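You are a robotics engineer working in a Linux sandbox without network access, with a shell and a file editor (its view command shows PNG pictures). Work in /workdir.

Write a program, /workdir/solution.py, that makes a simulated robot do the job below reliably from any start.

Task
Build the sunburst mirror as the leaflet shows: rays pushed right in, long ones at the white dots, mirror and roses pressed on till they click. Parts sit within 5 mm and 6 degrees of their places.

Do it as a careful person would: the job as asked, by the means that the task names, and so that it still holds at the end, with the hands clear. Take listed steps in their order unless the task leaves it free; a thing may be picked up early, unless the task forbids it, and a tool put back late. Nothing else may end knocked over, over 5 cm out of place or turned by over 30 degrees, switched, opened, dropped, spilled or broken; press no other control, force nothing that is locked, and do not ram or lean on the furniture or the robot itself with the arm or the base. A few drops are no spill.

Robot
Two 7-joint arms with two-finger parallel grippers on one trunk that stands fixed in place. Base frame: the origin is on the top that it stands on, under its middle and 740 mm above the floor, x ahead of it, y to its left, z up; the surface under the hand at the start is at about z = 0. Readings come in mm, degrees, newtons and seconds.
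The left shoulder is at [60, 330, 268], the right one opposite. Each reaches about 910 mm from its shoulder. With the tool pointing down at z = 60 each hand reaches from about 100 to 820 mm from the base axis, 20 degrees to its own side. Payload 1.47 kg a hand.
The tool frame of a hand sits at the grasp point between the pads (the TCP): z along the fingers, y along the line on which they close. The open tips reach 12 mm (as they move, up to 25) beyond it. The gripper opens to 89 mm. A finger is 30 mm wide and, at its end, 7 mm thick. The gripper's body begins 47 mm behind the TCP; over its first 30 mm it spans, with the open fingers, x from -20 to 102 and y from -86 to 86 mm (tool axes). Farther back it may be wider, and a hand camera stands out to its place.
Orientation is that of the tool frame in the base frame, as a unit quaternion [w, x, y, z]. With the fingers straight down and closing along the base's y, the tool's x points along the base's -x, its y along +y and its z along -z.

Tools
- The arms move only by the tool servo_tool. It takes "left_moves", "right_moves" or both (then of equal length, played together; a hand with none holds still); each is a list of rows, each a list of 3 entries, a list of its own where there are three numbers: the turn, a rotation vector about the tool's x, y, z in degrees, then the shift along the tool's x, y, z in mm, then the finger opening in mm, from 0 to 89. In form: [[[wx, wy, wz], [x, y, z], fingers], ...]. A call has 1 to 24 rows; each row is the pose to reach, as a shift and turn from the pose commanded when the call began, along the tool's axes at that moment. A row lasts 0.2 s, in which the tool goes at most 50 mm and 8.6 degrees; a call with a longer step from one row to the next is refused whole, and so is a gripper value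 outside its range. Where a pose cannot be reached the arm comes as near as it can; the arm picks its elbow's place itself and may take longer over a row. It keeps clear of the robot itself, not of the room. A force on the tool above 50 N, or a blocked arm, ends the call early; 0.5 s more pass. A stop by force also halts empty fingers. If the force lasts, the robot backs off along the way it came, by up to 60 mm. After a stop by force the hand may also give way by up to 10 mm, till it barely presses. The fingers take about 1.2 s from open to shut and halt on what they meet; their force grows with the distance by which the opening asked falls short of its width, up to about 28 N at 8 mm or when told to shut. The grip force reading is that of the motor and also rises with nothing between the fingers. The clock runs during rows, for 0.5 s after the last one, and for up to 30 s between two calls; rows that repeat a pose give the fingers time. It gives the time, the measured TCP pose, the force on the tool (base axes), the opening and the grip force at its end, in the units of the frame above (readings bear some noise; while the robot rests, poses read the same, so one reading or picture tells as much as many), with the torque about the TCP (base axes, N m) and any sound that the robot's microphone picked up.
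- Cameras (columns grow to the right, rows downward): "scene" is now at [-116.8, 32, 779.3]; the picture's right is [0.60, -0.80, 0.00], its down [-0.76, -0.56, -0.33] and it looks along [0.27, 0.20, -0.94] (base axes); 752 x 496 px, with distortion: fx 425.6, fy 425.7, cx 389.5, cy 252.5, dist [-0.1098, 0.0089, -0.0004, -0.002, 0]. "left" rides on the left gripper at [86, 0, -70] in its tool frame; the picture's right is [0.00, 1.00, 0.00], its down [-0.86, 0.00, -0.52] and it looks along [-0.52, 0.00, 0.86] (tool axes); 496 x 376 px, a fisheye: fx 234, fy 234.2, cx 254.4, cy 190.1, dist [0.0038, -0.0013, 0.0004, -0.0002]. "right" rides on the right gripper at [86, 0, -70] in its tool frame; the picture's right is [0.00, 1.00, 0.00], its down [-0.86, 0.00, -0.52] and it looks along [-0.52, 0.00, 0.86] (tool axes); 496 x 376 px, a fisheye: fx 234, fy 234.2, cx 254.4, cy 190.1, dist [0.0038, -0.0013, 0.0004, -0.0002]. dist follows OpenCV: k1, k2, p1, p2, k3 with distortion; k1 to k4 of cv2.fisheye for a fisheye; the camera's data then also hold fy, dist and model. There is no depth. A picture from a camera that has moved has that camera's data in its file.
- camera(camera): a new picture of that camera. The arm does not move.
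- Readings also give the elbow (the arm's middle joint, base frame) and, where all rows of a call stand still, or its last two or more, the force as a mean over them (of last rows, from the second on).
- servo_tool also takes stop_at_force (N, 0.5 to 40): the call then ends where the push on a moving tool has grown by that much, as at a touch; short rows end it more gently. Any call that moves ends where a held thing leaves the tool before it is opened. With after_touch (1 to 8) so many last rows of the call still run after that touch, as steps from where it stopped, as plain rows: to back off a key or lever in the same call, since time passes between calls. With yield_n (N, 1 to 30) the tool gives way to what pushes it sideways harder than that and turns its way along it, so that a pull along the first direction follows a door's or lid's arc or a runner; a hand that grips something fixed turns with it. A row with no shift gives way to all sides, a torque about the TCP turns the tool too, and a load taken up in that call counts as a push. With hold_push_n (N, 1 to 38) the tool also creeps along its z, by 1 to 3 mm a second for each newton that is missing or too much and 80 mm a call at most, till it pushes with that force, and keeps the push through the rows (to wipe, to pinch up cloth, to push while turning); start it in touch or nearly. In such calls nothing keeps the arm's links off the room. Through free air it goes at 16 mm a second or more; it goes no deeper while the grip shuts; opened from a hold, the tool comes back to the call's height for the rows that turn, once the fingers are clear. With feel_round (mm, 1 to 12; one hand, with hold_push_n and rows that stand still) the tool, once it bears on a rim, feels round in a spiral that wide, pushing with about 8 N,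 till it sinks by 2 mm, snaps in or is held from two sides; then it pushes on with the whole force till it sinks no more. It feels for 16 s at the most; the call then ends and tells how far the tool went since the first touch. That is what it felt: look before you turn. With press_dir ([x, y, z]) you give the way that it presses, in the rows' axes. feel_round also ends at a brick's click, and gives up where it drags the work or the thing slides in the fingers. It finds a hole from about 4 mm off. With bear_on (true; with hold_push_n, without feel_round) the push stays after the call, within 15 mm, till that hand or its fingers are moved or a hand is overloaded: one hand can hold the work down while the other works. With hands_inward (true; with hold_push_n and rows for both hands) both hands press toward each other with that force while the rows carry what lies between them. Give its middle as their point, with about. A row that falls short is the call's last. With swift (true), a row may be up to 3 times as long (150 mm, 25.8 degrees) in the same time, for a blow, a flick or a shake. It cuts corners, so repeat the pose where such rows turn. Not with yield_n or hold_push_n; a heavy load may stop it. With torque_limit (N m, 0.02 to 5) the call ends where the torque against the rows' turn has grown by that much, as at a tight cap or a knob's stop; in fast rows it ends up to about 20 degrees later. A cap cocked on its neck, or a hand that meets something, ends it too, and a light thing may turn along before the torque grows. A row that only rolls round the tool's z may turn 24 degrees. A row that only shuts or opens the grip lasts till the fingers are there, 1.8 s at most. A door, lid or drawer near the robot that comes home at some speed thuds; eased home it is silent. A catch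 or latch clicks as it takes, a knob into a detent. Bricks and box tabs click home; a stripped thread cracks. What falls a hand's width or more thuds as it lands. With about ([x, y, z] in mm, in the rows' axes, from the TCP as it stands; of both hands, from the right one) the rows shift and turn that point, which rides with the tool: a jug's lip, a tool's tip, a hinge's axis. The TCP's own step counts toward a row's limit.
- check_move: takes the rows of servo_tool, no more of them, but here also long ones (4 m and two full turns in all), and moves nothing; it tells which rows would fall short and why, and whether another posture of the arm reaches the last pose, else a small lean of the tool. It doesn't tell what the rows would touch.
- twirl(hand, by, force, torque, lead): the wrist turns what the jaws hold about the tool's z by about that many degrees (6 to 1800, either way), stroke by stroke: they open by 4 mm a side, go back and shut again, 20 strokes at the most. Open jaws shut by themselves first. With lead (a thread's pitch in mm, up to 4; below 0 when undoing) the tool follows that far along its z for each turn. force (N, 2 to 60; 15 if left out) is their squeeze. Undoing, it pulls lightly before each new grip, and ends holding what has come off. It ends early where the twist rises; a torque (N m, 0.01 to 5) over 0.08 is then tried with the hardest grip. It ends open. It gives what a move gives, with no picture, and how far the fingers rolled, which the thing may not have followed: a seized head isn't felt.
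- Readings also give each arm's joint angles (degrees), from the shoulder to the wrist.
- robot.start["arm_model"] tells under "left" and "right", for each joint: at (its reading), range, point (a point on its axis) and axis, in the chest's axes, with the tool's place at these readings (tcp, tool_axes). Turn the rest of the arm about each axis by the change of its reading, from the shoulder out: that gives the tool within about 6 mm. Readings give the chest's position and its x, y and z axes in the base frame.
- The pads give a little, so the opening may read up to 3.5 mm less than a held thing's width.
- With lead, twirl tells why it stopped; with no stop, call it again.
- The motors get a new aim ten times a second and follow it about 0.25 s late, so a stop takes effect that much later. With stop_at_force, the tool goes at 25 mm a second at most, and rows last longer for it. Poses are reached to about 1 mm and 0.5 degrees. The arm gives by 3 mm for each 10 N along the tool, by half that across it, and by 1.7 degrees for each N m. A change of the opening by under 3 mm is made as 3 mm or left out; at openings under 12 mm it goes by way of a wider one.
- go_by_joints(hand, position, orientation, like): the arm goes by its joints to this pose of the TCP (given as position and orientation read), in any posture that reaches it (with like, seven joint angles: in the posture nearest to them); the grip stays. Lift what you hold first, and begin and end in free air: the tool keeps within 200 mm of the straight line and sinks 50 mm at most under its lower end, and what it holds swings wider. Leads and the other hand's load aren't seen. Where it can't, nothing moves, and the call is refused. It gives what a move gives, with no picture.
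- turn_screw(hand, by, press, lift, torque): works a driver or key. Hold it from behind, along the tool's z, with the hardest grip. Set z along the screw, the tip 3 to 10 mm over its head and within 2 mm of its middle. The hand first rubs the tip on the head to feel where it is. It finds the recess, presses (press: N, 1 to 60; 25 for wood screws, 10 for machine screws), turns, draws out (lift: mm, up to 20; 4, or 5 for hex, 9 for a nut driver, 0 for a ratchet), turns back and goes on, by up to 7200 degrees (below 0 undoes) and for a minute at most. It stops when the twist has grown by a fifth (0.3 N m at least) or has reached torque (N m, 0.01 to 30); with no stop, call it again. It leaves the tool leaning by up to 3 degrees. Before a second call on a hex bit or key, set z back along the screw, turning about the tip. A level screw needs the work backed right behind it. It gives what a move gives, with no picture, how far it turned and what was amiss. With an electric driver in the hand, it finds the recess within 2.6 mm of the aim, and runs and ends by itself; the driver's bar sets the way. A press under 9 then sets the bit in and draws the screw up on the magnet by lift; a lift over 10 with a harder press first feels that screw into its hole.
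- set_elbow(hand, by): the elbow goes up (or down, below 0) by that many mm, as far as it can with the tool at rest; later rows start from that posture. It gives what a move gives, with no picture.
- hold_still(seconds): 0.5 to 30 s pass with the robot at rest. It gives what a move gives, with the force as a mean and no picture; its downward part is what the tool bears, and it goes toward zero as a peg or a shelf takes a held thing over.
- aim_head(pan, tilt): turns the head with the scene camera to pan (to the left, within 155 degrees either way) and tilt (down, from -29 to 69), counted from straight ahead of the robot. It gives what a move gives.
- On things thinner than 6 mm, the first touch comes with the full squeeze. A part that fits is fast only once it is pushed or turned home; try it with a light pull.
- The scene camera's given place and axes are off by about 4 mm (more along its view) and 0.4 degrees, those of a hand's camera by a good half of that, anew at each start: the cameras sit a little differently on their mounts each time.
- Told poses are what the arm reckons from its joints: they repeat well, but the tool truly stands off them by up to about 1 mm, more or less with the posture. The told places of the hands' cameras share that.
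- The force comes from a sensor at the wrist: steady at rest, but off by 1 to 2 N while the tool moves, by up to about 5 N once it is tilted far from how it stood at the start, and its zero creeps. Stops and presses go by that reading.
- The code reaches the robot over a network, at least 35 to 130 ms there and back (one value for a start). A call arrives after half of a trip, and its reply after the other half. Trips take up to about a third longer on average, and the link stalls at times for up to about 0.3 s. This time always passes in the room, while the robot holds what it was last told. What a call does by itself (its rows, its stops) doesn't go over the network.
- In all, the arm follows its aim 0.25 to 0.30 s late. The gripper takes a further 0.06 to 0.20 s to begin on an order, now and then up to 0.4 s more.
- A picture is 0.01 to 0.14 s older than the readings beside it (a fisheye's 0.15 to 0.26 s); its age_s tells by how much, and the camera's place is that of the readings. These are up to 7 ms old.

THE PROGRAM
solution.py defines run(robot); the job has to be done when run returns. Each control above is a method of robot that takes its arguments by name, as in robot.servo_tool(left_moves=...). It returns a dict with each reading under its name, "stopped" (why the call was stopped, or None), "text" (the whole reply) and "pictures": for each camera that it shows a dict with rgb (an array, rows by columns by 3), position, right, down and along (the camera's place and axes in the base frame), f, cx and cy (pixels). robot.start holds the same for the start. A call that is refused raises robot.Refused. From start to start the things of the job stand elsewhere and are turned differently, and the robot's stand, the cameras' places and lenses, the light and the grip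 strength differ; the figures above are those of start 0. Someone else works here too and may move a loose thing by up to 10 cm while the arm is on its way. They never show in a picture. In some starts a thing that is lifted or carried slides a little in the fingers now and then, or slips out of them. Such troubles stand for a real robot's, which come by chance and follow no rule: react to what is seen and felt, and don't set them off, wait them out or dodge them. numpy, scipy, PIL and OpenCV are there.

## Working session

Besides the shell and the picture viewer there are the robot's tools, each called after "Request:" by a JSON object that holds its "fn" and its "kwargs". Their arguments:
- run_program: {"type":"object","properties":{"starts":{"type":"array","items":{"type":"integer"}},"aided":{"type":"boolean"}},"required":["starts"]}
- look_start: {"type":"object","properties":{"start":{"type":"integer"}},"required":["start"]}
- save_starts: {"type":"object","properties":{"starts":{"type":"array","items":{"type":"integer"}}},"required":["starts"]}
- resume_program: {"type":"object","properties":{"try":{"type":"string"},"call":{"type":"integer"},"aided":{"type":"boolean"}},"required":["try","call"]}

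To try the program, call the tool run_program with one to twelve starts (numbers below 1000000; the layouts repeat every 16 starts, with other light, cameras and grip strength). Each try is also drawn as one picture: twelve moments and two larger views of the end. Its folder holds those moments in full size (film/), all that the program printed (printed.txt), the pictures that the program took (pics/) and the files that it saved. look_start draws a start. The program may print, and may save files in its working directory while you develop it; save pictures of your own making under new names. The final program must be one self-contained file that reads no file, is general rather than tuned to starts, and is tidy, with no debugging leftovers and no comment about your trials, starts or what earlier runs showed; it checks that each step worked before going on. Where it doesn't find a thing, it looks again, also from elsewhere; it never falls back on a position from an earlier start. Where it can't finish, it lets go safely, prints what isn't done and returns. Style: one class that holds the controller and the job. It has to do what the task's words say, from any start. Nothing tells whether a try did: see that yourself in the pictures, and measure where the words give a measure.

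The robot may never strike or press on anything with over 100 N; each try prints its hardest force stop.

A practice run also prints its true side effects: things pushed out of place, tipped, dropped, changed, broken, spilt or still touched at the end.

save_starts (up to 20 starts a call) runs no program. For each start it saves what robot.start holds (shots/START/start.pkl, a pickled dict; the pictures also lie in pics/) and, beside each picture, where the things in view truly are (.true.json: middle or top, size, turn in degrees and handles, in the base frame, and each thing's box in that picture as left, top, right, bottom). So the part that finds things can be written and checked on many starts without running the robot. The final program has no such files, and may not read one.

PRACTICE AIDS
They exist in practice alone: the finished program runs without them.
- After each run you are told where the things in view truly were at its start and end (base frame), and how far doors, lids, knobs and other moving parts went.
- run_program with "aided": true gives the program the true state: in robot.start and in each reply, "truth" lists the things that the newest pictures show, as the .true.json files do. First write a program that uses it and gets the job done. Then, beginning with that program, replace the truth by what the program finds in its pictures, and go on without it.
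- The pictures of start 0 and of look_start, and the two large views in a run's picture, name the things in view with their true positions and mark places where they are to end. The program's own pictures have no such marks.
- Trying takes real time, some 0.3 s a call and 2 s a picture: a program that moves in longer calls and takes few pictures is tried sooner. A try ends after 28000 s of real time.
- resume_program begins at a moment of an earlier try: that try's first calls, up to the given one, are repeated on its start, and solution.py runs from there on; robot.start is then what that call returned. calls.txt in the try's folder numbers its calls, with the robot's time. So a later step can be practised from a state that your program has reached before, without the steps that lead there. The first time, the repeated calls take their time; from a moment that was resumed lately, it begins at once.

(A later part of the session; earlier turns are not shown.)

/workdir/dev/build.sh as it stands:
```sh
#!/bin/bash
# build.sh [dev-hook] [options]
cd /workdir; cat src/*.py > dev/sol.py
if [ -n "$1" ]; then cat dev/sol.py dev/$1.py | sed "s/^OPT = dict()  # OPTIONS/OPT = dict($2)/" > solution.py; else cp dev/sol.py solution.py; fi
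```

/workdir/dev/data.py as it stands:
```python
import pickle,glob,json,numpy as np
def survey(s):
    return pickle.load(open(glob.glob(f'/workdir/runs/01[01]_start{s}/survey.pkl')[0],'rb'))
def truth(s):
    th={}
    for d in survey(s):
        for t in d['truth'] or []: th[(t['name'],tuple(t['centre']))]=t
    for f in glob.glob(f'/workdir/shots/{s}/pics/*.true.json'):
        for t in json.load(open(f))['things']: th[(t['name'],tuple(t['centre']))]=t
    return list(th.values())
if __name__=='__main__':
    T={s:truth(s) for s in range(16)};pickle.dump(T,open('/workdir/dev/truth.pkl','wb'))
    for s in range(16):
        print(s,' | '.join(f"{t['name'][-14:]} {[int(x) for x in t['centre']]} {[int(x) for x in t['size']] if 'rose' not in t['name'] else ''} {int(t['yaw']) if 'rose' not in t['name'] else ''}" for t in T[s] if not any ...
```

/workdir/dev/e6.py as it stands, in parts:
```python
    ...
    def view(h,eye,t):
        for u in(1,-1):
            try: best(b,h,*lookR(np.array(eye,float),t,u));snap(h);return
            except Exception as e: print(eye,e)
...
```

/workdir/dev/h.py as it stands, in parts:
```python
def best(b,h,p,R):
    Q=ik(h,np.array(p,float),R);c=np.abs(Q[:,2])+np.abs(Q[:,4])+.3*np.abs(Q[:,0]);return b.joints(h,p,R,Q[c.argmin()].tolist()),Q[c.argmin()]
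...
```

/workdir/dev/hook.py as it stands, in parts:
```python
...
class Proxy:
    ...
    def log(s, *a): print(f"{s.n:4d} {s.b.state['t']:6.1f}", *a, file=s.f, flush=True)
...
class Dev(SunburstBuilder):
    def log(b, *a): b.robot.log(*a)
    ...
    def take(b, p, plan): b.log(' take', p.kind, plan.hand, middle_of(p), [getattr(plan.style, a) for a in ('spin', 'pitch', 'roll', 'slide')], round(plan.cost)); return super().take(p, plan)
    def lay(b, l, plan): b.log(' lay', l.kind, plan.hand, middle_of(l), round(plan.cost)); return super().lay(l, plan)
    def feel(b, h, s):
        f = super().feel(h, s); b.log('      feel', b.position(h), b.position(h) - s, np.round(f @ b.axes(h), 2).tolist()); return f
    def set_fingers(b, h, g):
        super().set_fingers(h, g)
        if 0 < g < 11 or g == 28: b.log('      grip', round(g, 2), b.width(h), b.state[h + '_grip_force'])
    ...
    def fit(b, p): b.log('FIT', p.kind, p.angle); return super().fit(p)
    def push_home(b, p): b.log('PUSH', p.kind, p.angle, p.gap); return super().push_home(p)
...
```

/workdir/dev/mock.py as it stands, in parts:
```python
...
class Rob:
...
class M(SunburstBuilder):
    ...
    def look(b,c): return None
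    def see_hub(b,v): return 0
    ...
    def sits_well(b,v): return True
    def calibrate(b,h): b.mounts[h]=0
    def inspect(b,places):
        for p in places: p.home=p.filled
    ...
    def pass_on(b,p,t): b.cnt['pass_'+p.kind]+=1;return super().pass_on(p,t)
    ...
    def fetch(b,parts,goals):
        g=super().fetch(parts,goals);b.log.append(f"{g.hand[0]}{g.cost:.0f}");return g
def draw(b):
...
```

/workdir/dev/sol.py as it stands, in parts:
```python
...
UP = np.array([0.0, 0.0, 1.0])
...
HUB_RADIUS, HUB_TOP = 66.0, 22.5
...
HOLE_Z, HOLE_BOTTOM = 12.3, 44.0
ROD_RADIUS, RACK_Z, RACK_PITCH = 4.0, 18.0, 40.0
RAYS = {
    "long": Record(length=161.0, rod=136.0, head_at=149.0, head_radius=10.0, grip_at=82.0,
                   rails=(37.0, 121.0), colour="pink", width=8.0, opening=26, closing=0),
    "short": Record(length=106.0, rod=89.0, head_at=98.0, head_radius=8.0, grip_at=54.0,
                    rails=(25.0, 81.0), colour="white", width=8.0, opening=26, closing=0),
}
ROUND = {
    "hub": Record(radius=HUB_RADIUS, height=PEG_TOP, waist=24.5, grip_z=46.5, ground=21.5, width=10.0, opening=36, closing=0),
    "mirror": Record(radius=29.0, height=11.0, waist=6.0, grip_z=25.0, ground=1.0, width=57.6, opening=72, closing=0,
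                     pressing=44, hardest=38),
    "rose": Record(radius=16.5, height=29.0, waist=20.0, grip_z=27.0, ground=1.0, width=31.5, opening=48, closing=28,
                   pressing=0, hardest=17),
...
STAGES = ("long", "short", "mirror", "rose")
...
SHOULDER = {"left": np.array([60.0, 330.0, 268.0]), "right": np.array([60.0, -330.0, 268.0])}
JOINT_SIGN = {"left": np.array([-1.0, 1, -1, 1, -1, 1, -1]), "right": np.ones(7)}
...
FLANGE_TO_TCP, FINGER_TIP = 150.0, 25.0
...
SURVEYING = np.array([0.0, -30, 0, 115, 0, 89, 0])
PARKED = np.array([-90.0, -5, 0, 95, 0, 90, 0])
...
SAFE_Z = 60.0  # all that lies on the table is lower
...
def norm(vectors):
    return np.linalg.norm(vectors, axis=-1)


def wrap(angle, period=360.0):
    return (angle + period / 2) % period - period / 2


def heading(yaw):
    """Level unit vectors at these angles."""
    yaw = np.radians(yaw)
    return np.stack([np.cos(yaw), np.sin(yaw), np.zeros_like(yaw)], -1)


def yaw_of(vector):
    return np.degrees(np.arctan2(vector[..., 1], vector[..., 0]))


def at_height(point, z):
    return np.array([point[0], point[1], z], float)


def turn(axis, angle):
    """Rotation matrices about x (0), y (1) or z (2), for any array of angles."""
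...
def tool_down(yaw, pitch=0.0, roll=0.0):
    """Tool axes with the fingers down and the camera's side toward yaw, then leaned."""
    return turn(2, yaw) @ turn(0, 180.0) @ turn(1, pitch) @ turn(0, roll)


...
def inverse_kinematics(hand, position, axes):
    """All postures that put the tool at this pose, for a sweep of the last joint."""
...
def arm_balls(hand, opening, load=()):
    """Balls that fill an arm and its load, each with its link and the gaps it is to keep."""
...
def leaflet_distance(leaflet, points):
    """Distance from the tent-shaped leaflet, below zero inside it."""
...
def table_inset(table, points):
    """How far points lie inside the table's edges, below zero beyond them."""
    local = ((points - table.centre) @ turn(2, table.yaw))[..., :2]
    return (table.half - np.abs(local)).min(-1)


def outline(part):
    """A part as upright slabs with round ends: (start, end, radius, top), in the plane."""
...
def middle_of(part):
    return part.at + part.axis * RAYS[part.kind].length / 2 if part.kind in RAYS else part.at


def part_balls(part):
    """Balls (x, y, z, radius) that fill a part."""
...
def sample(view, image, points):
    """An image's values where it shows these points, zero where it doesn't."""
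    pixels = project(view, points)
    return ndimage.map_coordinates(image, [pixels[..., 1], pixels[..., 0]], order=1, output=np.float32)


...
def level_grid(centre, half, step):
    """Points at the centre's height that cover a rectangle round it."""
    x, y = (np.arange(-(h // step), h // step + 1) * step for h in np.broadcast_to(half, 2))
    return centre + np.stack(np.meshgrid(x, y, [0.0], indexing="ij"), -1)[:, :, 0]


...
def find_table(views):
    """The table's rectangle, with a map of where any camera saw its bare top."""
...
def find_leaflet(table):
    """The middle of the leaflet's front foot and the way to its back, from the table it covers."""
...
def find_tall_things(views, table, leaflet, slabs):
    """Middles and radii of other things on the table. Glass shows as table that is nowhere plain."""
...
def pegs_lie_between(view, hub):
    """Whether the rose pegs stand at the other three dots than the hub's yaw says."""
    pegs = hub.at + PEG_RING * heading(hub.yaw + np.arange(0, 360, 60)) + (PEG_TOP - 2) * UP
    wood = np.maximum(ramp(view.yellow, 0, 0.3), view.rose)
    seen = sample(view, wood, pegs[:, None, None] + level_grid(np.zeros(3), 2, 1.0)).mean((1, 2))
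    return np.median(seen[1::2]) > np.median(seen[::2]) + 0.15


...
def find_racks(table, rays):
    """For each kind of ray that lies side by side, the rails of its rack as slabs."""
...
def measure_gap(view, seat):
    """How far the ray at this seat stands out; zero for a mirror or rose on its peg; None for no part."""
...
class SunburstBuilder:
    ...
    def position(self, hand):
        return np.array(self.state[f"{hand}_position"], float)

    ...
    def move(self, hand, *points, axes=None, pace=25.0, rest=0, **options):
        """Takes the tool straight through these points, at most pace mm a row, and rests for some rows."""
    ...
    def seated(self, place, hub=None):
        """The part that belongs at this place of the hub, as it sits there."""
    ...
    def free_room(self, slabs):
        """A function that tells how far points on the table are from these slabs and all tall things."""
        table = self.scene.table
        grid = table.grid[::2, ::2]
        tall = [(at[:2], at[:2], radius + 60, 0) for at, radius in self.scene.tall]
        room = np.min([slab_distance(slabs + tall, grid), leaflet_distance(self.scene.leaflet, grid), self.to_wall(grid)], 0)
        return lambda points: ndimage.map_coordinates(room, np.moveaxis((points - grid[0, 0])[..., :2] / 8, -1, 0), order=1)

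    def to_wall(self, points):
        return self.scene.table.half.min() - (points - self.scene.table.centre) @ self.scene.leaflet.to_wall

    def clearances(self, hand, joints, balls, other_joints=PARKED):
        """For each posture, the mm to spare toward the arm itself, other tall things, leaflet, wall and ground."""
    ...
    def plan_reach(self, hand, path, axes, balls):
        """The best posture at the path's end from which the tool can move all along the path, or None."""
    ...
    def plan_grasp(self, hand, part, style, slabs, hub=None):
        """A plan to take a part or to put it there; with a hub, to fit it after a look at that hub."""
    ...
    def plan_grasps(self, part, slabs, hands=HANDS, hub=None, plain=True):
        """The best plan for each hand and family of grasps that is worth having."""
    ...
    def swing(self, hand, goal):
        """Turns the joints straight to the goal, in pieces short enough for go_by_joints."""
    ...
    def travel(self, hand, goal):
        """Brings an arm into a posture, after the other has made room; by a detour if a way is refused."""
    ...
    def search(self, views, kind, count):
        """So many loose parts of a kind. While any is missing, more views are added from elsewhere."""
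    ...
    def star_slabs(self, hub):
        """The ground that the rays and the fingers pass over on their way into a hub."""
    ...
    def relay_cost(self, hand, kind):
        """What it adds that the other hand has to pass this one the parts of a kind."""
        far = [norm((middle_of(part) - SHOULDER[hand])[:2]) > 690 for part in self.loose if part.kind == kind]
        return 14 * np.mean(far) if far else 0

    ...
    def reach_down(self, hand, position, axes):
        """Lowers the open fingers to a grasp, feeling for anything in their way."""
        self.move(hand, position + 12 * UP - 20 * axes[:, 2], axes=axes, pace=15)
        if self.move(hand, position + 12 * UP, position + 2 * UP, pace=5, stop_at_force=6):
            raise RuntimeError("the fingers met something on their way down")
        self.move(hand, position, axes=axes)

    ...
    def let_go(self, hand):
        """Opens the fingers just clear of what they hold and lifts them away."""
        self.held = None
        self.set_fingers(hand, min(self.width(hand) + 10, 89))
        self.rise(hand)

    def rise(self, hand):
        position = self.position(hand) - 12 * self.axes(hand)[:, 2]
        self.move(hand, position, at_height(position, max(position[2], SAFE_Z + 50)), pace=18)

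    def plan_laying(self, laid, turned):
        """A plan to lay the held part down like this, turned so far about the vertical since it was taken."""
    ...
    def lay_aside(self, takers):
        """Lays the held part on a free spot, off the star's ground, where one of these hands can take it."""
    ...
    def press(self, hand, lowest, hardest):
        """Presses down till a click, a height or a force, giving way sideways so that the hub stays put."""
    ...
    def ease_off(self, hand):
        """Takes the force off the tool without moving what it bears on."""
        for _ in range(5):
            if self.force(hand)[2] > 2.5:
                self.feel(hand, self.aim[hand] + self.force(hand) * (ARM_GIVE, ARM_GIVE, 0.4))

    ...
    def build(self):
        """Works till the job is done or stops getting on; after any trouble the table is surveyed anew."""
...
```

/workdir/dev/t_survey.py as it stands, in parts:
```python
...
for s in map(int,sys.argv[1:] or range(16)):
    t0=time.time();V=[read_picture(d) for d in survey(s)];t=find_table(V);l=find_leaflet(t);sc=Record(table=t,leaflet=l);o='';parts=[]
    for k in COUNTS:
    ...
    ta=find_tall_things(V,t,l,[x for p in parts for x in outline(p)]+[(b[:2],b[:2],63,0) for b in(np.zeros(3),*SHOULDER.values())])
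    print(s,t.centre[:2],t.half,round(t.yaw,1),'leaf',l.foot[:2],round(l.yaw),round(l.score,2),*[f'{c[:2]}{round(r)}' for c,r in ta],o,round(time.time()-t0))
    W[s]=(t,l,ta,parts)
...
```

```bash
cd /workdir && cat > dev/ed.py <<'E'
import glob
class Ed:
    def __init__(s): s.t={p:open(p).read() for p in sorted(glob.glob('/workdir/src/*.py'))+['/workdir/dev/hook.py','/workdir/dev/mock.py']}
    def find(s,a):
        c=[p for p in s.t if a in s.t[p] and 'src' in p] or [p for p in s.t if a in s.t[p]];assert len(c)==1,c;return c[0]
    def rep(s,a,b,n=1):
        try: p=s.find(a);assert n==0 or s.t[p].count(a)==n,s.t[p].count(a);s.t[p]=s.t[p].replace(a,b)
        except Exception as e: print('FAILED rep',repr(a[:70]),e)
    def cut(s,a,b,new):
        try: p=s.find(a);t=s.t[p];assert t.count(a)==1,t.count(a);i=t.index(a);j=t.index(b,i+1) if b else len(t);s.t[p]=t[:i]+new+t[j:]
        except Exception as e: print('FAILED cut',repr(a[:70]),e)
    def __enter__(s): return s
    def __exit__(s,e,*_):
        for p,t in s.t.items(): open(p,'w').write(t)
E
cd dev && cat > /tmp/edit.py <<'E'
from ed import Ed
with Ed() as e:
    e.rep('''ARM_GIVE, GRIP_GIVE =''','''FINGER_BACK = 8.0  # from the middle of the shut fingers to where they touch a ray's head
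ARM_GIVE, GRIP_GIVE =''')
    e.cut('OVERSHOOT = 0.4',None,'''LANE = 28.0  # a ray sets out this far from its place
ENTRY = 6.5  # so far a held ray goes into its hole; any farther and it would shove the loose hub away
OVERSHOOT = 0.4  # a ray is pushed this much past the bottom of its hole
GOOD_GAP, WORST_GAP = 2.2, 3.4  # a ray is pushed till it stands out by less than the first, and again from the second
BLOCKED = 90.0  # the cost of a lane that can't be used, so that the hub has to be turned
PATIENCE = 18  # steps in a row that may pass without another part getting home
''')
    e.rep('HOLE_Z, HOLE_BOTTOM = 12.3, 44.0','HOLE_Z, HOLE_BOTTOM, HOLE_DEPTH = 12.3, 44.0, 22.0')
    e.rep('''def follow(hand, joints''','''def wrist_side(joints):
    """Which way round the wrist is: 0 as a rule, else 1 or -1. It can't change over with a load held upright."""
    return np.where(joints[..., 5] > 0, 0, np.sign(joints[..., 4]))


def follow(hand, joints''')
    e.rep('''family=spin % 60 if kind == "hub" else 0,
                         plain=not pitch, cost=abs(pitch) * 0.7)
                  for spin in range(0, 360, 15 if kind == "hub" else 30) for pitch in (0, 14, -14, 28, -28)]''','''family=0, plain=not pitch, cost=abs(pitch) * 0.7)
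                  for spin in range(0, 360, 30) for pitch in (0, 14, -14, 28, -28, 42, -42)]''')
    e.cut('def find_table(views):','def bare_at','''def find_table(views):
    """The table's rectangle, with a map of where any camera saw its bare top. Near views set its edges."""
    grid = level_grid(np.array([100.0, 0, 0]), (800, 1300), 4.0)
    votes = np.array([sample(view, ndimage.grey_opening(view.table, 5), grid) for view in views])
    weights = np.array([sample(view, view.lit, grid) / norm(grid - view.eye) ** 4 for view in views])
    bare = votes.max(0) > 0.5
    labels, _ = ndimage.label(ndimage.binary_opening(bare, iterations=4))
    top = (labels == np.bincount(labels[labels > 0]).argmax()) & ((weights * (votes - 0.4)).sum(0) > 0)
    top = grid[ndimage.binary_opening(top, iterations=3)]
    yaw = wrap(cv2.minAreaRect(top[:, :2].astype(np.float32))[2], 90)
    low, high = np.percentile(top @ turn(2, yaw), [0.15, 99.85], axis=0)
    return Record(centre=turn(2, yaw) @ (low + high) / 2, half=(high - low)[:2] / 2, yaw=yaw,
                  grid=grid, bare=bare.astype(np.float32))


''')
    e.rep('''    leaflet.to_wall = back
    return leaflet''','''    return Record(foot=leaflet.foot - 10 * heading(leaflet.yaw), yaw=leaflet.yaw, to_wall=back)''')
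    e.rep('''        self.light_opening = dict.fromkeys(HANDS, 2 * ROD_RADIUS)
''','')
    e.rep('radius + 60, 0) for at','radius + 25, 0) for at')
    e.cut('    def plan_reach(','    def plan_grasp(','''    def plan_reach(self, hand, path, axes, balls, side=None):
        """The best posture at the path's end from which the tool can move all along the path, or None."""
        joints = inverse_kinematics(hand, path[0], axes)
        spare = np.full((len(joints), 6), 1000.0)
        for i, point in enumerate(path):
            if not len(joints):
                return None
            if i:
                joints = follow(hand, follow(hand, joints, (path[i - 1] + point) / 2, axes), point, axes)
            spare = np.minimum(spare, self.clearances(hand, joints, balls))
            cost = 30 * np.exp(-np.maximum(spare, 0) / 16).sum(1) + 0.03 * np.abs(joints[:, [2, 4]]).sum(1)
            cost += 0.015 * np.abs(joints - self.joints(hand)).sum(1) + 20 * (joints[:, 5] < 0)
            good = (spare.min(1) > 0) & (np.abs(joints[:, 5]) > 10) & (side is None or wrist_side(joints) == side)
            keep = [k for k in np.argsort(cost) if good[k]][:12]
            joints, spare, cost = joints[keep], spare[keep], cost[keep]
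        if not len(joints):
            return None
        return Record(hand=hand, joints=joints[0], cost=cost[0], path=path, axes=axes, balls=balls)

''')
    e.rep('position + 28 * part.axis if','position + LANE * part.axis if')
    e.rep('''        plan = self.plan_reach(hand, path, axes, arm_balls(hand, opening if hub else max(opening, 44), load))
''','''        balls = arm_balls(hand, opening if hub else max(opening, 44), load)
        plan = self.plan_reach(hand, path, axes, balls, 0 if hub else None)
''')
    e.rep('''    def plan_route(''','''    def plan_push(self, seat, gap):
        """The best plan to push a ray that stands out by this gap into its seat, or None."""
        end = at_height(seat.at + (RAYS[seat.kind].length + FINGER_BACK - OVERSHOOT) * seat.axis, FINGER_TIP + 2.5)
        path = [end, end + (gap + 5) * seat.axis, end + (gap + 5) * seat.axis + 80 * UP]
        plans = [self.plan_reach(hand, path, tool_down(yaw_of(seat.axis) + spin), arm_balls(hand, 0), 0)
                 for hand in HANDS for spin in (90, -90)]
        return min(filter(None, plans), default=None,
                   key=lambda plan: plan.cost + 0.03 * norm(self.position(plan.hand) - end))

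    def plan_route(''')
    e.rep('''table_inset(self.scene.table, middle) / 3]
''','''table_inset(self.scene.table, middle) / 3,
                           2 * (joints[:, 5] * np.sign(start[5]) - 6)]
''')
    e.cut('    def survey(self','    def search(','''    def survey(self):
        """Pictures of the whole table from both hands, held high, and from the head; each time from elsewhere."""
        views, offset = [], self.random.uniform(-42, 0) if self.scene else 0
        go = self.travel if self.scene else self.swing
        for hand in HANDS:
            for azimuth in np.array([33, -9, -51, -93]) + offset:
                posture = np.array([azimuth, *SURVEYING])
                if not self.scene or self.clearances(hand, posture, arm_balls(hand, 89)).min() > 30:
                    go(hand, posture)
                    self.set_fingers(hand, 89)
                    views.append(self.look(hand))
            go(hand, PARKED)
        for pan in (-75, 0, 75):
            self.robot.aim_head(pan=pan + wrap(2 * offset, 84), tilt=68)
            views.append(self.look("scene"))
        return views

    def explore(self):
        """Finds the parts; the first time also the table, the leaflet, the racks and whatever else stands about."""
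        for hand in () if self.scene else HANDS:
            azimuth = yaw_of(self.position(hand) - SHOULDER[hand]) * JOINT_SIGN[hand][0]
            self.move(hand, at_height(self.position(hand), 400), pace=40)
            self.swing(hand, np.array([azimuth, *SURVEYING]))
        views = self.survey()
        if not self.scene:
            table = find_table(views)
            self.scene = Record(table=table, leaflet=find_leaflet(table), racks={}, tall=[])
        hubs = self.search(views, "hub", 1)
        if not hubs:
            raise RuntimeError("the hub was not found")
        if self.hub:
            hubs[0].yaw = self.hub.yaw + wrap(hubs[0].yaw - self.hub.yaw, 60)
        self.hub = hubs[0]
        self.inspect([place for place in self.places if place.filled])
        self.loose = [part for kind in STAGES for part in self.search(
            views, kind, sum(place.kind == kind and not place.filled for place in self.places))]
        if not self.site:
            self.scene.racks = find_racks(self.scene.table, self.loose)
            self.scene.tall = find_tall_things(views, self.scene.table, self.scene.leaflet, self.slabs())
            self.site = self.choose_site()

''')
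    e.rep('views += self.survey(self.random.uniform(-21, 21))','views += self.survey()')
    e.rep('SURVEYING = np.array([0.0, -30, 0, 115, 0, 89, 0])','SURVEYING = (-30.0, 0, 115, 0, 89, 0)  # all joints but the first')
    e.rep('''    def fixed_slabs(self):''','''    def fitted(self):
        return [self.seated(place) for place in self.places if place.filled]

    def fixed_slabs(self):''')
    e.rep('''*(self.seated(place) for place in self.places if place.filled and place is not without)]''','*self.fitted()]')
    e.cut('    def star_slabs(','    def relay_cost','''    def working_ground(self):
        """The slabs that have to be free round the hub's site."""
        seats = [self.seated(place, self.site) for place in self.places if place.kind in RAYS]
        return outline(self.site) + [slab for seat in seats for slab in lane(seat)]

    def guess_sites(self, room, yaw):
        """All places where the star fits on the table at this turn, each with a quick guess at its cost."""
        table = self.scene.table
        at = table.grid[::2, ::2].reshape(-1, 3)
        at = at[(room(at) > HUB_RADIUS) & (table_inset(table, at) > 150)]

        def spare(slabs):
            return np.min([room(at + at_height(point, 0)) - radius for start, end, radius, _ in slabs
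                           for point in np.linspace(start, end, int(norm(end - start) / 15) + 1)], 0)

        tightest, grounds, efforts = np.inf, [], []
        for place in self.places[:12]:
            seat, ray = self.seated(place, Record(at=np.zeros(3), yaw=yaw)), RAYS[place.kind]
            grip, head, behind = (at + seat.at + far * seat.axis for far in (ray.grip_at + 14, ray.head_at, ray.length + 20))
            tightest = np.minimum(tightest, np.minimum(spare(outline(seat)), table_inset(table, head) - 6))
            free = np.minimum(spare(lane(seat)), table_inset(table, head + HOLE_DEPTH * seat.axis))
            grounds.append(np.where(free > 8, 90 * np.exp(-free / 10), np.inf))
            efforts.append(np.min([self.awkwardness(hand, grip) + self.relay_cost(hand, place.kind) for hand in HANDS], 0)
                           + np.min([self.awkwardness(hand, behind) for hand in HANDS], 0) / 2)
        lanes = np.add(grounds, efforts)
        cost = 500 * np.exp(-tightest / 8)
        turning = np.interp(self.to_tall_things(at), [150, 225], [250, 40])
        guess = cost + np.minimum(lanes, BLOCKED).sum(0) + turning * (lanes > BLOCKED).any(0)
        return [Record(kind="hub", at=at[i], yaw=yaw, cost=cost[i], guess=guess[i], turning=turning[i],
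                       grounds=[ground[i] for ground in grounds], lanes=[]) for i in np.flatnonzero(tightest > 8)]

    def is_racked(self, part):
        if part.kind not in self.scene.racks:
            return False
        return slab_distance(self.scene.racks[part.kind], part.at + RAYS[part.kind].rails[1] * part.axis) < 8

    def choose_site(self):
        """The place and turn for the hub, with the lanes along which rays can be pushed in there."""
        slabs = self.fixed_slabs() + [slab for part in self.loose if self.is_racked(part) for slab in outline(part)]
        room = self.free_room(slabs)
        sites = [site for yaw in range(0, 60, 5) for site in self.guess_sites(room, yaw)]
        tried, good = [], []
        for site in sorted(sites, key=lambda site: site.guess):
            if any(hub_shift(site, other) < 24 + 4 * len(tried) for other in tried):
                continue
            tried.append(site)
            for place, ground in zip(self.places, site.grounds):
                cost = ground + self.lane_cost(self.seated(place, site), site, slabs) if ground < BLOCKED else ground
                site.cost += min(cost, BLOCKED)
                site.lanes += [place.angle] if cost < BLOCKED else []
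            site.cost += site.turning * (len(site.lanes) < 12)
            if {angle % 60 for angle in site.lanes} == {0, 30}:
                good.append(site)
            if len(good) == 8 or len(tried) == 40:
                break
        if not good:
            raise RuntimeError("there is no room to build")
        return min(good, key=lambda site: site.cost)

    def lane_cost(self, seat, site, slabs):
        """How awkward it is for the arms to bring a ray to this seat and push it in."""
        push = self.plan_push(seat, HOLE_DEPTH - ENTRY)
        plans = self.plan_grasps(seat, slabs, hub=site).values() if push else ()
        return min((plan.cost + push.cost / 2 + self.relay_cost(plan.hand, seat.kind) for plan in plans), default=np.inf)

    def is_open(self, place, yaw):
        """Whether this place can be worked on when the hub stands on its site at this yaw."""
        return place.kind in ROUND or (place.angle + 60 * round((yaw - self.site.yaw) / 60)) % 360 in self.site.lanes

''')
    e.rep('''    def awkwardness(self''','''    def to_tall_things(self, points):
        """The level distance from all that stands higher than a carried part."""
        posts = [*self.scene.tall, *((at, 50) for at in SHOULDER.values())]
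        things = [(at[:2], at[:2], radius, 0) for at, radius in posts] + [(np.array([-75, 0]), np.array([60, 0]), 30, 0)]
        return np.min([leaflet_distance(self.scene.leaflet, points + SAFE_Z * UP), self.to_wall(points),
                       slab_distance(things, points)], 0)

    def awkwardness(self''')
    e.cut('        tall = np.min([leaflet_distance(self.scene.leaflet, points) + 35','    def working_ground','''        return (np.interp(reach, [150, 200, 260, 620, 720, 780], [120, 25, 0, 0, 30, 200])
                + np.interp(self.to_tall_things(points), [30, 70, 140], [200, 25, 0]))

''')
    e.rep('''def slab_distance(slabs''','''def lane(seat):
    """The slabs over which a ray and the fingers pass on the way to its seat."""
    ray = RAYS[seat.kind]
    spans = (0, ray.head_at + LANE, ray.head_radius + 1), (ray.grip_at, ray.grip_at + LANE, 22), (ray.length, ray.length + 22, 17)
    return [((seat.at + start * seat.axis)[:2], (seat.at + end * seat.axis)[:2], radius, 0) for start, end, radius in spans]


def hub_shift(first, second):
    """About how far apart the rays of two hubs lie."""
    return norm(first.at - second.at) + 2.5 * abs(wrap(first.yaw - second.yaw, 60))


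def slab_distance(slabs''')
    e.rep('''        balls = part_balls(part)
        balls[:, :3] = (balls[:, :3] - position) @ axes
        self.held''','''        balls = np.vstack([part_balls(each) for each in [part] + self.fitted() * (part is self.hub)])
        balls[:, :3] = (balls[:, :3] - position) @ axes
        self.held''')
    e.rep('''axes, arm_balls(held.hand, opening, held.balls))''','''axes, arm_balls(held.hand, opening, held.balls),
                               wrist_side(self.joints(held.hand)))''')
    e.rep('self.star_slabs(self.site)))\n        spots','self.working_ground()))\n        spots')
    e.cut('    def fetch(self','    # ------------------------------------------------------------ fitting','''    def fetch(self, parts, goals):
        """Gets one of these parts into a hand in a way that suits one of the goal plans, which it returns."""
        if not goals:
            raise RuntimeError(f"the place for a part ({parts[0].kind}) is out of reach")
        easiest = min(goals.values(), key=lambda goal: goal.cost)
        parts = sorted(parts, key=lambda part: self.awkwardness(easiest.hand, middle_of(part))
                       + 0.02 * norm(middle_of(part) - self.site.at))
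        part = next((part for part in parts[:-1] if self.plan_grasps(part, self.slabs(without=part), plain=False)), parts[-1])
        passed = False
        for _ in range(6):
            plans = self.plan_grasps(part, self.slabs(without=part), {hand for hand, _ in goals})
            costs = {key: plans[key].cost + goals[key].cost for key in plans if key in goals}
            key = min(costs, key=costs.get, default=None)
            if key is None or not passed and costs[key] > easiest.cost + 75:
                self.pass_on(part, [easiest.hand])
                passed = True
            elif self.take(part, plans[key]):
                goal = goals[key]
                plan = self.plan_reach(goal.hand, goal.path, goal.axes, goal.balls, wrist_side(self.joints(goal.hand)))
                if plan:
                    return Record(**vars(plan), style=goal.style)
                self.lay_aside([easiest.hand])
        raise RuntimeError(f"a part ({part.kind}) could not be taken")

    def set_hub(self, places):
        """Carries the hub, with any rays in it, onto its site, turned so that most of these places are open."""
        self.fetch([self.hub], self.plan_grasps(self.site, self.slabs(without=self.hub)))
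        options = []
        for yaw in self.site.yaw + np.arange(0, 360, 60):
            laid = Record(kind="hub", at=self.site.at, yaw=yaw)
            plan = self.plan_laying(laid, yaw - self.hub.yaw)
            if plan:
                options.append((plan.cost - 200 * sum(self.is_open(place, yaw) for place in places), laid, plan))
        if not options:
            raise RuntimeError("the hub's site is out of reach")
        self.lay(*min(options, key=lambda option: option[0])[1:])
        self.inspect([place for place in self.places if place.filled or place.kind == "mirror"])

''')
    e.cut('    def grip_lightly','    def insert_ray','')
    e.rep('''hole's height, and pushes it in."""''','''hole's height, and puts the tip in."""''')
    e.rep('home, depth = seat.at - axes @ self.held.at, HUB_RADIUS - HOLE_BOTTOM','home = seat.at - axes @ self.held.at')
    e.rep('(depth - 7)','(HOLE_DEPTH - 7)');e.rep('(depth + 3)','(HOLE_DEPTH + 3)')
    e.cut('        self.feel(hand, home + (depth - ENTRY)','    def press(self','''        self.move(hand, home + (HOLE_DEPTH - ENTRY) * seat.axis, pace=2, rest=2)
        place.filled, place.gap = True, HOLE_DEPTH - ENTRY
        self.let_go(hand)
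        return True

    def push_in(self, place):
        """Pushes a ray that lies with its tip in the hole right in, with the shut fingers against its head."""
        plan, gap = self.plan_push(self.seated(place), place.gap), place.gap
        if not plan:
            raise RuntimeError(f"the head of a ray ({place.kind}) is out of reach")
        end, start, above = plan.path
        self.set_fingers(plan.hand, 0)
        self.travel(plan.hand, plan.joints)
        self.reach_down(plan.hand, start, plan.axes)
        self.move(plan.hand, end, pace=1.5, rest=2)
        self.move(plan.hand, start, above, pace=12)
        self.inspect([place])
        if not place.filled or place.gap > max(gap - 3, HOLE_DEPTH / 2):
            place.filled = False
            raise RuntimeError(f"a ray ({place.kind}) missed its hole")

''')
    e.rep('''        self.ease_off(hand)
        return place.filled
''','''        self.ease_off(hand)
        if not place.filled:
            return False
        self.let_go(hand)
        self.inspect([place])
        return True
''')
    e.cut('        if self.sits_well(view) and (self.insert_ray','    def sits_well','''        if not (self.sits_well(view) and (self.insert_ray if place.kind in RAYS else self.press_on)(place, goal.hand, axes)):
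            self.rise(goal.hand)
            self.lay_aside([goal.hand])

''')
    e.cut('    def push_home(self','    def inspect(','''    def press_home(self, place):
        """Presses from above on a mirror or rose that sits on its peg but hasn't clicked."""
        part, shape = self.seated(place), ROUND[place.kind]
        plan = min(self.plan_grasps(part, []).values(), key=lambda plan: plan.cost, default=None)
        if not plan:
            raise RuntimeError(f"the place for a part ({place.kind}) is out of reach")
        hand, top = plan.hand, part.at + (shape.height + FINGER_TIP) * UP
        self.set_fingers(hand, shape.pressing)
        self.travel(hand, plan.joints)
        self.move(hand, top + 12 * UP, axes=plan.axes, pace=14, rest=4)
        place.home = self.press(hand, top[2] - 6, lambda z: shape.hardest) or self.position(hand)[2] < top[2] + 1
        self.ease_off(hand)
        self.rise(hand)
        self.inspect([place])

''')
    e.rep('''            if self.see_hub(view) > 5:
                places = places + [place for place in self.places if place.filled]
''','''            if self.see_hub(view) > 4:
                places = places + [place for place in self.places if place.filled]
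            roses = [place for place in self.places if place.kind == "rose"]
            if not any(place.filled for place in roses):
                for place, angle in zip(roses, peg_angles(view, self.hub)):
                    place.angle = angle
''')
    e.rep('''        if not self.held and pegs_lie_between(view, hub):
            hub.yaw += 60
''','')
    e.rep('''def pegs_lie_between(view, hub):
    """Whether the rose pegs stand at the other three dots than the hub's yaw says."""''','''def peg_angles(view, hub):
    """The angles on the hub of the three dots at which the roses' pegs stand."""''')
    e.rep('return np.median(seen[1::2]) > np.median(seen[::2]) + 0.15','return range(60 if np.median(seen[1::2]) > np.median(seen[::2]) else 0, 360, 120)')
    e.cut('                    gap = measure_gap(view, seat)\n','                    places = [other for','''                    gap = measure_gap(view, seat) if place.filled else None
                    place.filled = gap is not None and -6 < gap < HOLE_DEPTH - 2
                    place.gap = gap if place.filled else 0.0
                    most = WORST_GAP if place.home else GOOD_GAP
                    place.home = place.filled and (gap < most if place.kind in RAYS else place.home)
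''')
    e.rep('HUB_RADIUS - HOLE_BOTTOM + 10)','HOLE_DEPTH + 10)')
    e.rep('''    return None if end is None else 20 - end
''','''    sight = part.at - view.eye
    end_face = ROD_RADIUS * abs(sight @ part.axis) / norm(np.cross(sight, part.axis))
    return None if end is None else 20 - end + end_face
''')
    e.cut('    def work(self','    def build(self','''    def strays(self):
        """The loose parts that lie in the way of the work."""
        ground = self.working_ground()
        return [part for part, balls in zip(self.loose, map(part_balls, self.loose))
                if (slab_distance(ground, balls[:, :3]) - balls[:, 3]).min() < 5 and not self.is_racked(part)]

    def work(self):
        """Does the next step of the job. Gives False when none is left."""
        stage = self.stage()
        todo = [place for place in self.places if place.kind == stage and not place.home]
        ready = [place for place in todo if self.is_open(place, self.hub.yaw)]
        begun = [place for place in ready if place.filled]
        near = [hand for hand in self.uncalibrated if norm((self.hub.at - SHOULDER[hand])[:2]) < 620]
        movable = stage in RAYS and all(part.kind in RAYS for part in self.fitted())
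        if near:
            self.calibrate(near[0])
        elif begun:
            (self.push_in if stage in RAYS else self.press_home)(max(begun, key=lambda place: place.gap))
        elif movable and self.strays():
            self.pass_on(self.strays()[0], [min(HANDS, key=lambda hand: self.awkwardness(hand, self.site.at))])
        elif movable and (hub_shift(self.hub, self.site) > 10 or not ready):
            self.set_hub(todo)
        elif stage not in self.stages_begun:
            self.inspect([place for place in self.places if place.filled])
            self.stages_begun.append(self.stage())
        elif ready:
            self.fit(ready[0])
        else:
            return False
        return True

    def stage(self):
        return next((place.kind for place in self.places if not place.home), "done")

''')
    e.rep('''        if len(views) >= 3:
            self.mounts''','''        self.uncalibrated.remove(hand)
        if len(views) >= 3:
            self.mounts''')
    e.rep('if spare[i] > 8][:80]','if spare[i] > 12][:80]')
    # dev
    e.rep("def push_home(b, p): b.log('PUSH', p.kind, p.angle, p.gap); return super().push_home(p)","""def push_in(b, p): b.log('PUSH', p.kind, p.angle, round(p.gap, 1)); return super().push_in(p)
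    def press_home(b, p): b.log('PRESS', p.kind, p.angle); return super().press_home(p)
    def choose_site(b): s = super().choose_site(); b.log('site', s.at, s.yaw, round(s.cost), s.lanes); return s""")
    e.rep("d[h+'_ft_force']=np.zeros(3)","d[h+'_ft_force']=np.zeros(3);d[h+'_grip_force']=20")
    e.rep("        b.first=b.slabs()\n","        b.first=b.slabs()\n        if hasattr(b,'cnt'): b.site=b.choose_site()\n")
    e.rep("def calibrate(b,h): b.mounts[h]=0","def calibrate(b,h): b.mounts[h]=0;b.uncalibrated.remove(h)\n    def set_hub(b,p): b.cnt['hub']+=1;return super().set_hub(p)\n    def lay_aside(b,t): b.cnt['aside_'+b.held.part.kind]+=1;return super().lay_aside(t)\n    def press(b,*a): return True")
    e.rep("for p in places: p.home=p.filled","for p in places: p.home=p.filled;p.gap=0")
    e.rep("    def pass_on(b,p,t): b.cnt['pass_'+p.kind]+=1;return super().pass_on(p,t)\n","")
    e.rep("sol.PATIENCE=4","sol.PATIENCE=9")
    e.rep("round(b.site.cost)),","round(b.site.cost),len(b.site.lanes),round(b.site.turning)),")
E
PYTHONPATH=. python3 /tmp/edit.py; cd .. && dev/build.sh && python3 - <<'E'
import sys;sys.path.insert(0,'/workdir/dev')
from data import *
print([(d['model'][:4],np.round(d['position']).tolist()) for d in survey(0)])
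E
```

```text
[('radi', [-202.0, -42.0, 784.0]), ('radi', [-130.0, -52.0, 784.0]), ('radi', [-100.0, 0.0, 784.0]), ('radi', [-130.0, 52.0, 784.0]), ('radi', [-202.0, 42.0, 784.0]), ('fish', [-234.0, 626.0, 503.0]), ('fish', [96.0, 747.0, 502.0]), ('fish', [403.0, 570.0, 502.0]), ('fish', [464.0, 223.0, 503.0]), ('fish', [-235.0, -627.0, 502.0]), ('fish', [96.0, -747.0, 502.0]), ('fish', [402.0, -570.0, 503.0]), ('fish', [464.0, -224.0, 502.0])]
```

```bash
cd /workdir && sed -i 's/V=\[read_picture(d) for d in survey(s)\];t=find_table/V=[read_picture(d) for i,d in enumerate(survey(s)) if i not in (0,4,5,9)];t=find_table/; s/,round(l.score,2)//' dev/t_survey.py && python3 dev/t_survey.py | sed 's/  */ /g; s/\. / /g; s/\.\]/]/g; s/\[ /[/g' | cut -c1-250
```

```text
0 [275 198] [358 702] 0.2 leaf [395 204] 0 [496 -379]59 | hub 1 e7 s2.4 | long 6 e6 s0.7 | short 6 e7 s0.7 | mirror 1 e5 s3.2 | rose 3 e5 s1.8 8
1 [30 -296] [358 704] 0.0 leaf [-101 -332] -180 [-186 272]55 | hub 1 e2 s1.7 | long 6 e4 s1.4 | short 6 e6 s1.8 | mirror 1 e5 s2.2 | rose 3 e11 s0.8 7
2 [224 -148] [360 704] 0.0 leaf [367 -176] 0 [450 -735]60 | hub 1 e10 s0.6 | long 6 e10 s0.7 | short 6 e5 s0.9 | mirror 1 e2 s1.8 | rose 3 e7 s2.8 8
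3 [272 -194] [356 698] 0.0 leaf [399 -154] 1 [497 -774]69 | hub 1 e2 s2.4 | long 6 e7 s0.7 | short 9 e3 s1.2 X0.4[32 -563] X0.4[-8 -567] X0.3[-50 -571] | mirror 1 e3 s2.4 | rose 3 e3 s2.8 9
4 [35 299] [356 697] 0.3 leaf [-101 316] -184 [-254 -14]55 [-207 888]65 | hub 1 e4 s2.5 | long 6 e6 s1.7 | short 6 e4 s1.8 | mirror 1 e1 s1.4 | rose 3 e11 s0.8 9
5 [278 -194] [358 698] 0.0 leaf [359 -316] 0 [520 -771]81 | hub 1 e1 s2.1 | long 6 e4 s0.7 | short 7 e22 s0.7 X0.4[111 -419] | mirror 1 e5 s3.2 | rose 3 e6 s3.0 7
6 [34 298] [358 698] 0.0 leaf [-75 262] -182 [-193 875]65 | hub 1 e4 s2.3 | long 6 e7 s1.9 | short 6 e4 s1.7 | mirror 1 e4 s1.4 | rose 3 e13 s0.8 7
7 [82 -244] [354 700] 0.0 leaf [-49 -156] -178 [-142 330]56 | hub 1 e6 s2.1 | long 6 e5 s1.7 | short 6 e7 s0.8 | mirror 1 e9 s1.2 | rose 3 e10 s0.4 8
8 [82 248] [354 696] 0.0 leaf [-23 263] -184 [-144 829]63 | hub 1 e4 s3.2 | long 6 e5 s2.6 | short 6 e3 s1.8 | mirror 1 e4 s1.4 | rose 3 e7 s2.0 7
9 [272 -196] [356 700] 0.0 leaf [395 -204] 0 [497 -781]69 | hub 1 e4 s1.7 | long 6 e10 s0.7 | short 6 e3 s0.4 | mirror 1 e1 s2.8 | rose 3 e2 s3.0 7
10 [274 -198] [354 698] 0.0 leaf [377 -123] 4 [506 -718]85 | hub 1 e8 s1.4 | long 6 e9 s1.0 | short 6 e4 s1.7 | mirror 1 e1 s2.8 | rose 3 e12 s1.4 7
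11 [34 -298] [358 702] 0.0 leaf [-91 -320] -179 [-191 271]55 | hub 1 e4 s2.1 | long 6 e4 s1.7 | short 6 e5 s1.0 | mirror 1 e3 s0.8 | rose 3 e4 s1.0 7
12 [272 -194] [356 698] 0.0 leaf [357 -185] 6 [495 -776]65 | hub 1 e3 s2.4 | long 6 e7 s0.7 | short 6 e5 s1.4 | mirror 1 e3 s3.4 | rose 3 e10 s1.2 7
13 [80 248] [356 700] 0.0 leaf [-57 268] -180 [-145 825]63 | hub 1 e3 s3.1 | long 6 e9 s1.9 | short 6 e4 s1.7 | mirror 1 e2 s1.0 | rose 3 e3 s0.8 7
14 [82 247] [359 703] 0.4 leaf [-53 318] -176 [-153 838]59 | hub 1 e8 s2.3 | long 6 e5 s2.7 | short 6 e7 s1.2 | mirror 1 e5 s1.0 | rose 4 e12 s0.8 X0.4[12 625] 8
15 [276 -294] [357 703] -0.3 leaf [363 -384] 0 [521 -885]87 | hub 1 e10 s1.1 | long 6 e9 s0.9 | short 9 e10 s1.5 X0.3[62 -583] X0.2[108 -575] X0.1[-18 -587] | mirror 1 e5 s2.0 | rose 3 e6 s3.0 7
```

```bash
cd /workdir && sed -i 's/np.array(\[33, -9, -51, -93\])/np.array([30, -17, -64, -111])/' src/30_class.py && dev/build.sh && cat > dev/mockall.sh <<'E'
#!/bin/bash
cd /workdir; export OMP_NUM_THREADS=1 OPENBLAS_NUM_THREADS=1
L=${@:-$(seq 0 15)}
echo $L | tr ' ' '\n' | xargs -P2 -I{} sh -c 'python3 dev/mock.py {} > /tmp/mock{}.txt 2>&1'
for i in $L; do uniq /tmp/mock$i.txt | tail -n 4 | sed "s/  */ /g; s/\. / /g; s/\.\]/]/g; s/\[ /[/g; s/array//; s/'//g; s/aside_//g; s/ at \([0-9]*\) degrees/\1/g" | cut -c1-260; done
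E
chmod +x dev/mockall.sh; time dev/mockall.sh
```

```text
The sunburst mirror is built.
0 (([340., 668]), 15, 299, 11, 40) {rose: 2, hub: 2, long: 1} l8 l56 l35 l40 l45 l34 l3 l4 l8 l15 l10 l9 l8 l5 l5 l3 l4 l6 calls 405 worst [16 9 15 31 24 -23] top 292 t 8 85
Looking again: a part (rose) is out of reach.
Not fitted: rose240.
1 (([-92., -796]), 0, 440, 9, 40) {hub: 2, rose: 1, trouble: 8} r37 r10 r8 r10 r1 r8 r7 r9 r10 r11 r8 r4 r5 r8 r39 r41 r7 calls 361 worst [9 8 23 16 24 -1] top 220 t 6 51
The sunburst mirror is built.
2 (([356., 324]), 10, 719, 7, 40) {hub: 4, long: 1, short: 4, mirror: 1} l14 l13 r7 r12 l10 l11 l15 r12 l13 r8 l8 l11 l13 r9 l11 l12 l13 l14 l13 l23 calls 513 worst [24 4 13 9 63 -11] top 223 t 7 48
Looking again: the left arm has no clear way.
Looking again: a part (long) was not found.
Not fitted: long240, short30, short90, short150, short210, short270, short330, mirror0, rose0, rose120, rose240.
3 (([380., 292]), 0, 605, 8, 40) {rose: 1, hub: 3, long: 1, trouble: 8} l9 l36 l45 l42 r6 r4 r7 l37 l6 calls 199 worst [22 12 59 37 90 16] top 168 t 8 27
 File "/workdir/dev/sol.py", line 1261, in is_open
 return place.kind in ROUND or (place.angle + 60 * round((yaw - self.site.yaw) / 60)) % 360 in self.site.lanes
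 ^^^^^^^^^^^^^
AttributeError: NoneType object has no attribute yaw
Looking again: a part (short) is out of reach.
Not fitted: short330, mirror0, rose0, rose120, rose240.
5 (([180., -692]), 0, 492, 10, 40) {short: 4, hub: 2, trouble: 8} r9 r9 r15 r10 r7 r2 r18 r9 r8 r33 r11 r7 r7 calls 349 worst [6 12 28 93 68 -0] top 388 t 8 73
 File "/workdir/dev/sol.py", line 1261, in is_open
 return place.kind in ROUND or (place.angle + 60 * round((yaw - self.site.yaw) / 60)) % 360 in self.site.lanes
 ^^^^^^^^^^^^^
AttributeError: NoneType object has no attribute yaw
The sunburst mirror is built.
7 (([-36., -732]), 5, 412, 10, 40) {rose: 2, hub: 2} r33 r13 r9 r9 r10 r5 r9 r13 r3 r11 r17 r9 r10 r8 r48 r2 r7 r7 calls 399 worst [8 22 27 3 24 9] top 367 t 7 31
 File "/workdir/dev/sol.py", line 1261, in is_open
 return place.kind in ROUND or (place.angle + 60 * round((yaw - self.site.yaw) / 60)) % 360 in self.site.lanes
 ^^^^^^^^^^^^^
AttributeError: NoneType object has no attribute yaw
The sunburst mirror is built.
9 (([396., 292]), 55, 524, 9, 40) {hub: 3, short: 3} l9 l40 r5 r8 l48 l6 l33 l42 l8 r10 r7 r14 l9 l5 l7 r21 l8 l9 r6 calls 457 worst [8 8 0 3 73 -29] top 329 t 10 53
The sunburst mirror is built.
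10 (([412., 292]), 5, 1079, 4, 128) {hub: 5, short: 6, mirror: 1, rose: 1} l7 l13 l8 l5 l7 l14 l6 l8 l13 l10 l7 l4 l8 l7 l6 l9 l7 l9 l9 r3 l10 calls 549 worst [24 10 29 5 24 10] top 186 t 3 31
The sunburst mirror is built.
11 (([-84., -772]), 55, 374, 10, 40) {rose: 3, hub: 2} r34 r17 r6 r7 r12 r2 r12 r10 r6 r10 r12 r11 r16 r12 r35 r2 r6 r5 calls 400 worst [15 14 24 11 24 2] top 375 t 6 39
The sunburst mirror is built.
12 (([412., 300]), 0, 943, 5, 65) {hub: 5, short: 3, mirror: 1, rose: 2} l8 l8 l10 r6 l4 r6 l54 l6 r7 l7 r13 l4 l6 r13 l4 r13 l6 l9 l6 l8 l8 calls 531 worst [26 14 9 11 67 8] top 197 t 2 48
Looking again: the place for a part (rose) is out of reach.
Not fitted: rose0, rose120, rose240.
13 (([228., 180]), 55, 1163, 4, 179) {rose: 2, hub: 8, mirror: 1, trouble: 7} r2 r15 r3 r18 r3 r15 r4 r15 r3 r19 r2 r16 l26 l16 l20 r4 l16 l20 r2 l30 r5 calls 506 worst [17 0 30 59 75 15] top 264 t 2 30
Looking again: a part (mirror) is out of reach.
Not fitted: mirror0, rose0, rose120, rose240.
14 (([148., 748]), 10, 600, 8, 40) {rose: 1, hub: 4, trouble: 7} l34 l9 l7 l3 l3 l7 l4 l2 l8 l9 l9 l3 l9 l7 l1 l35 calls 333 worst [39 8 66 54 67 23] top 162 t 4 15
 File "/workdir/dev/sol.py", line 1261, in is_open
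 return place.kind in ROUND or (place.angle + 60 * round((yaw - self.site.yaw) / 60)) % 360 in self.site.lanes
 ^^^^^^^^^^^^^
AttributeError: NoneType object has no attribute yaw
real	4m33.213s
user	8m42.246s
sys	0m14.872s
```

```bash
cd /workdir && cat > /tmp/b.py <<'E'
import sys;sys.path.insert(0,'/workdir/dev')
from mock import *
ims=[]
for s in (2,4,6,8,10,12,13,15):
    r=Rob();b=M(r);r.b=b;b.s=s;b.explore();t=b.scene.table
    slabs=b.fixed_slabs()+[x for p in b.loose if p.kind in RAYS for x in outline(p)]
    grid=t.grid;tall=[(a[:2],a[:2],60,0) for a,r in b.scene.tall]
    R=np.min([slab_distance(slabs+tall,grid),leaflet_distance(b.scene.leaflet,grid),b.to_wall(grid)],0)
    room=lambda p:ndimage.map_coordinates(R,np.moveaxis((p-grid[0,0])[...,:2]/4,-1,0),order=1)
    c=grid.reshape(-1,3);c=c[(room(c)>70)&(table_inset(t,c)>165)];best=np.full(len(c),-99.);by=np.zeros(len(c))
    for yaw in range(0,60,2):
        sp=room(c)-66
        for k in range(12):
            w=heading(yaw+30*k);ray=RAYS['short' if k%2 else 'long']
            for d in np.arange(70,44+ray.head_at,10): sp=np.minimum(sp,room(c+d*w)-4)
            h=c+(44+ray.head_at)*w
            sp=np.minimum(np.minimum(sp,room(h)-ray.head_radius-1),table_inset(t,h)-6)
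        by[sp>best]=yaw;best=np.maximum(best,sp)
    i=best.argmax();b.first=b.slabs();b.hub=Record(kind='hub',at=c[i],yaw=by[i]);b.loose=[]
    for p in b.places[:12]:p.filled=True
    im=draw(b);P=lambda p:(int((750-(p[1]-t.centre[1]))*.42),int((400-(p[0]-t.centre[0]))*.42))
    for j in np.argsort(best):
        if best[j]>0: cv2.circle(im,P(c[j]),1,(0,200,0) if best[j]>8 else (0,200,255),-1)
    cv2.putText(im,'%.0f'%best[i],(60,25),0,0.9,(200,0,0),2);ims.append(cv2.resize(im,None,fx=.85,fy=.85,interpolation=cv2.INTER_AREA));o=[]
    for j in np.argsort(-best):
        if best[j]>0 and all(norm(c[j]-c[k])>150 for k in o): o.append(j)
    print(s,*[f'{c[j][:2]} y{by[j]:.0f} sp{best[j]:.0f} tall{b.to_tall_things(c[j][None])[0]:.0f} |' for j in o])
cv2.imwrite('/tmp/all.png',np.vstack([np.hstack(ims[i:i+2]) for i in range(0,8,2)]))
E
python3 /tmp/b.py
```

```text
2 [364. 328.] y22 sp28 tall220 | [ 160. -132.] y42 sp6 tall136 |
4 [-68. 684.] y32 sp13 tall155 | [-104. -180.] y40 sp8 tall152 |
6 [-104. -180.] y40 sp8 tall152 | [-92. 688.] y20 sp6 tall147 |
8
10 [408. 300.] y6 sp17 tall202 | [ 384. -532.] y40 sp14 tall138 | [ 280. -420.] y20 sp5 tall149 | [ 188. -156.] y32 sp4 tall166 |
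12 [408. 308.] y4 sp15 tall220 | [ 156. -132.] y40 sp7 tall133 |
13 [228. 184.] y56 sp9 tall173 | [-44. 628.] y32 sp5 tall147 |
15 [ 320. -788.] y56 sp13 tall136 | [ 216. -176.] y10 sp2 tall157 | [432. 216.] y12 sp2 tall204 |
```

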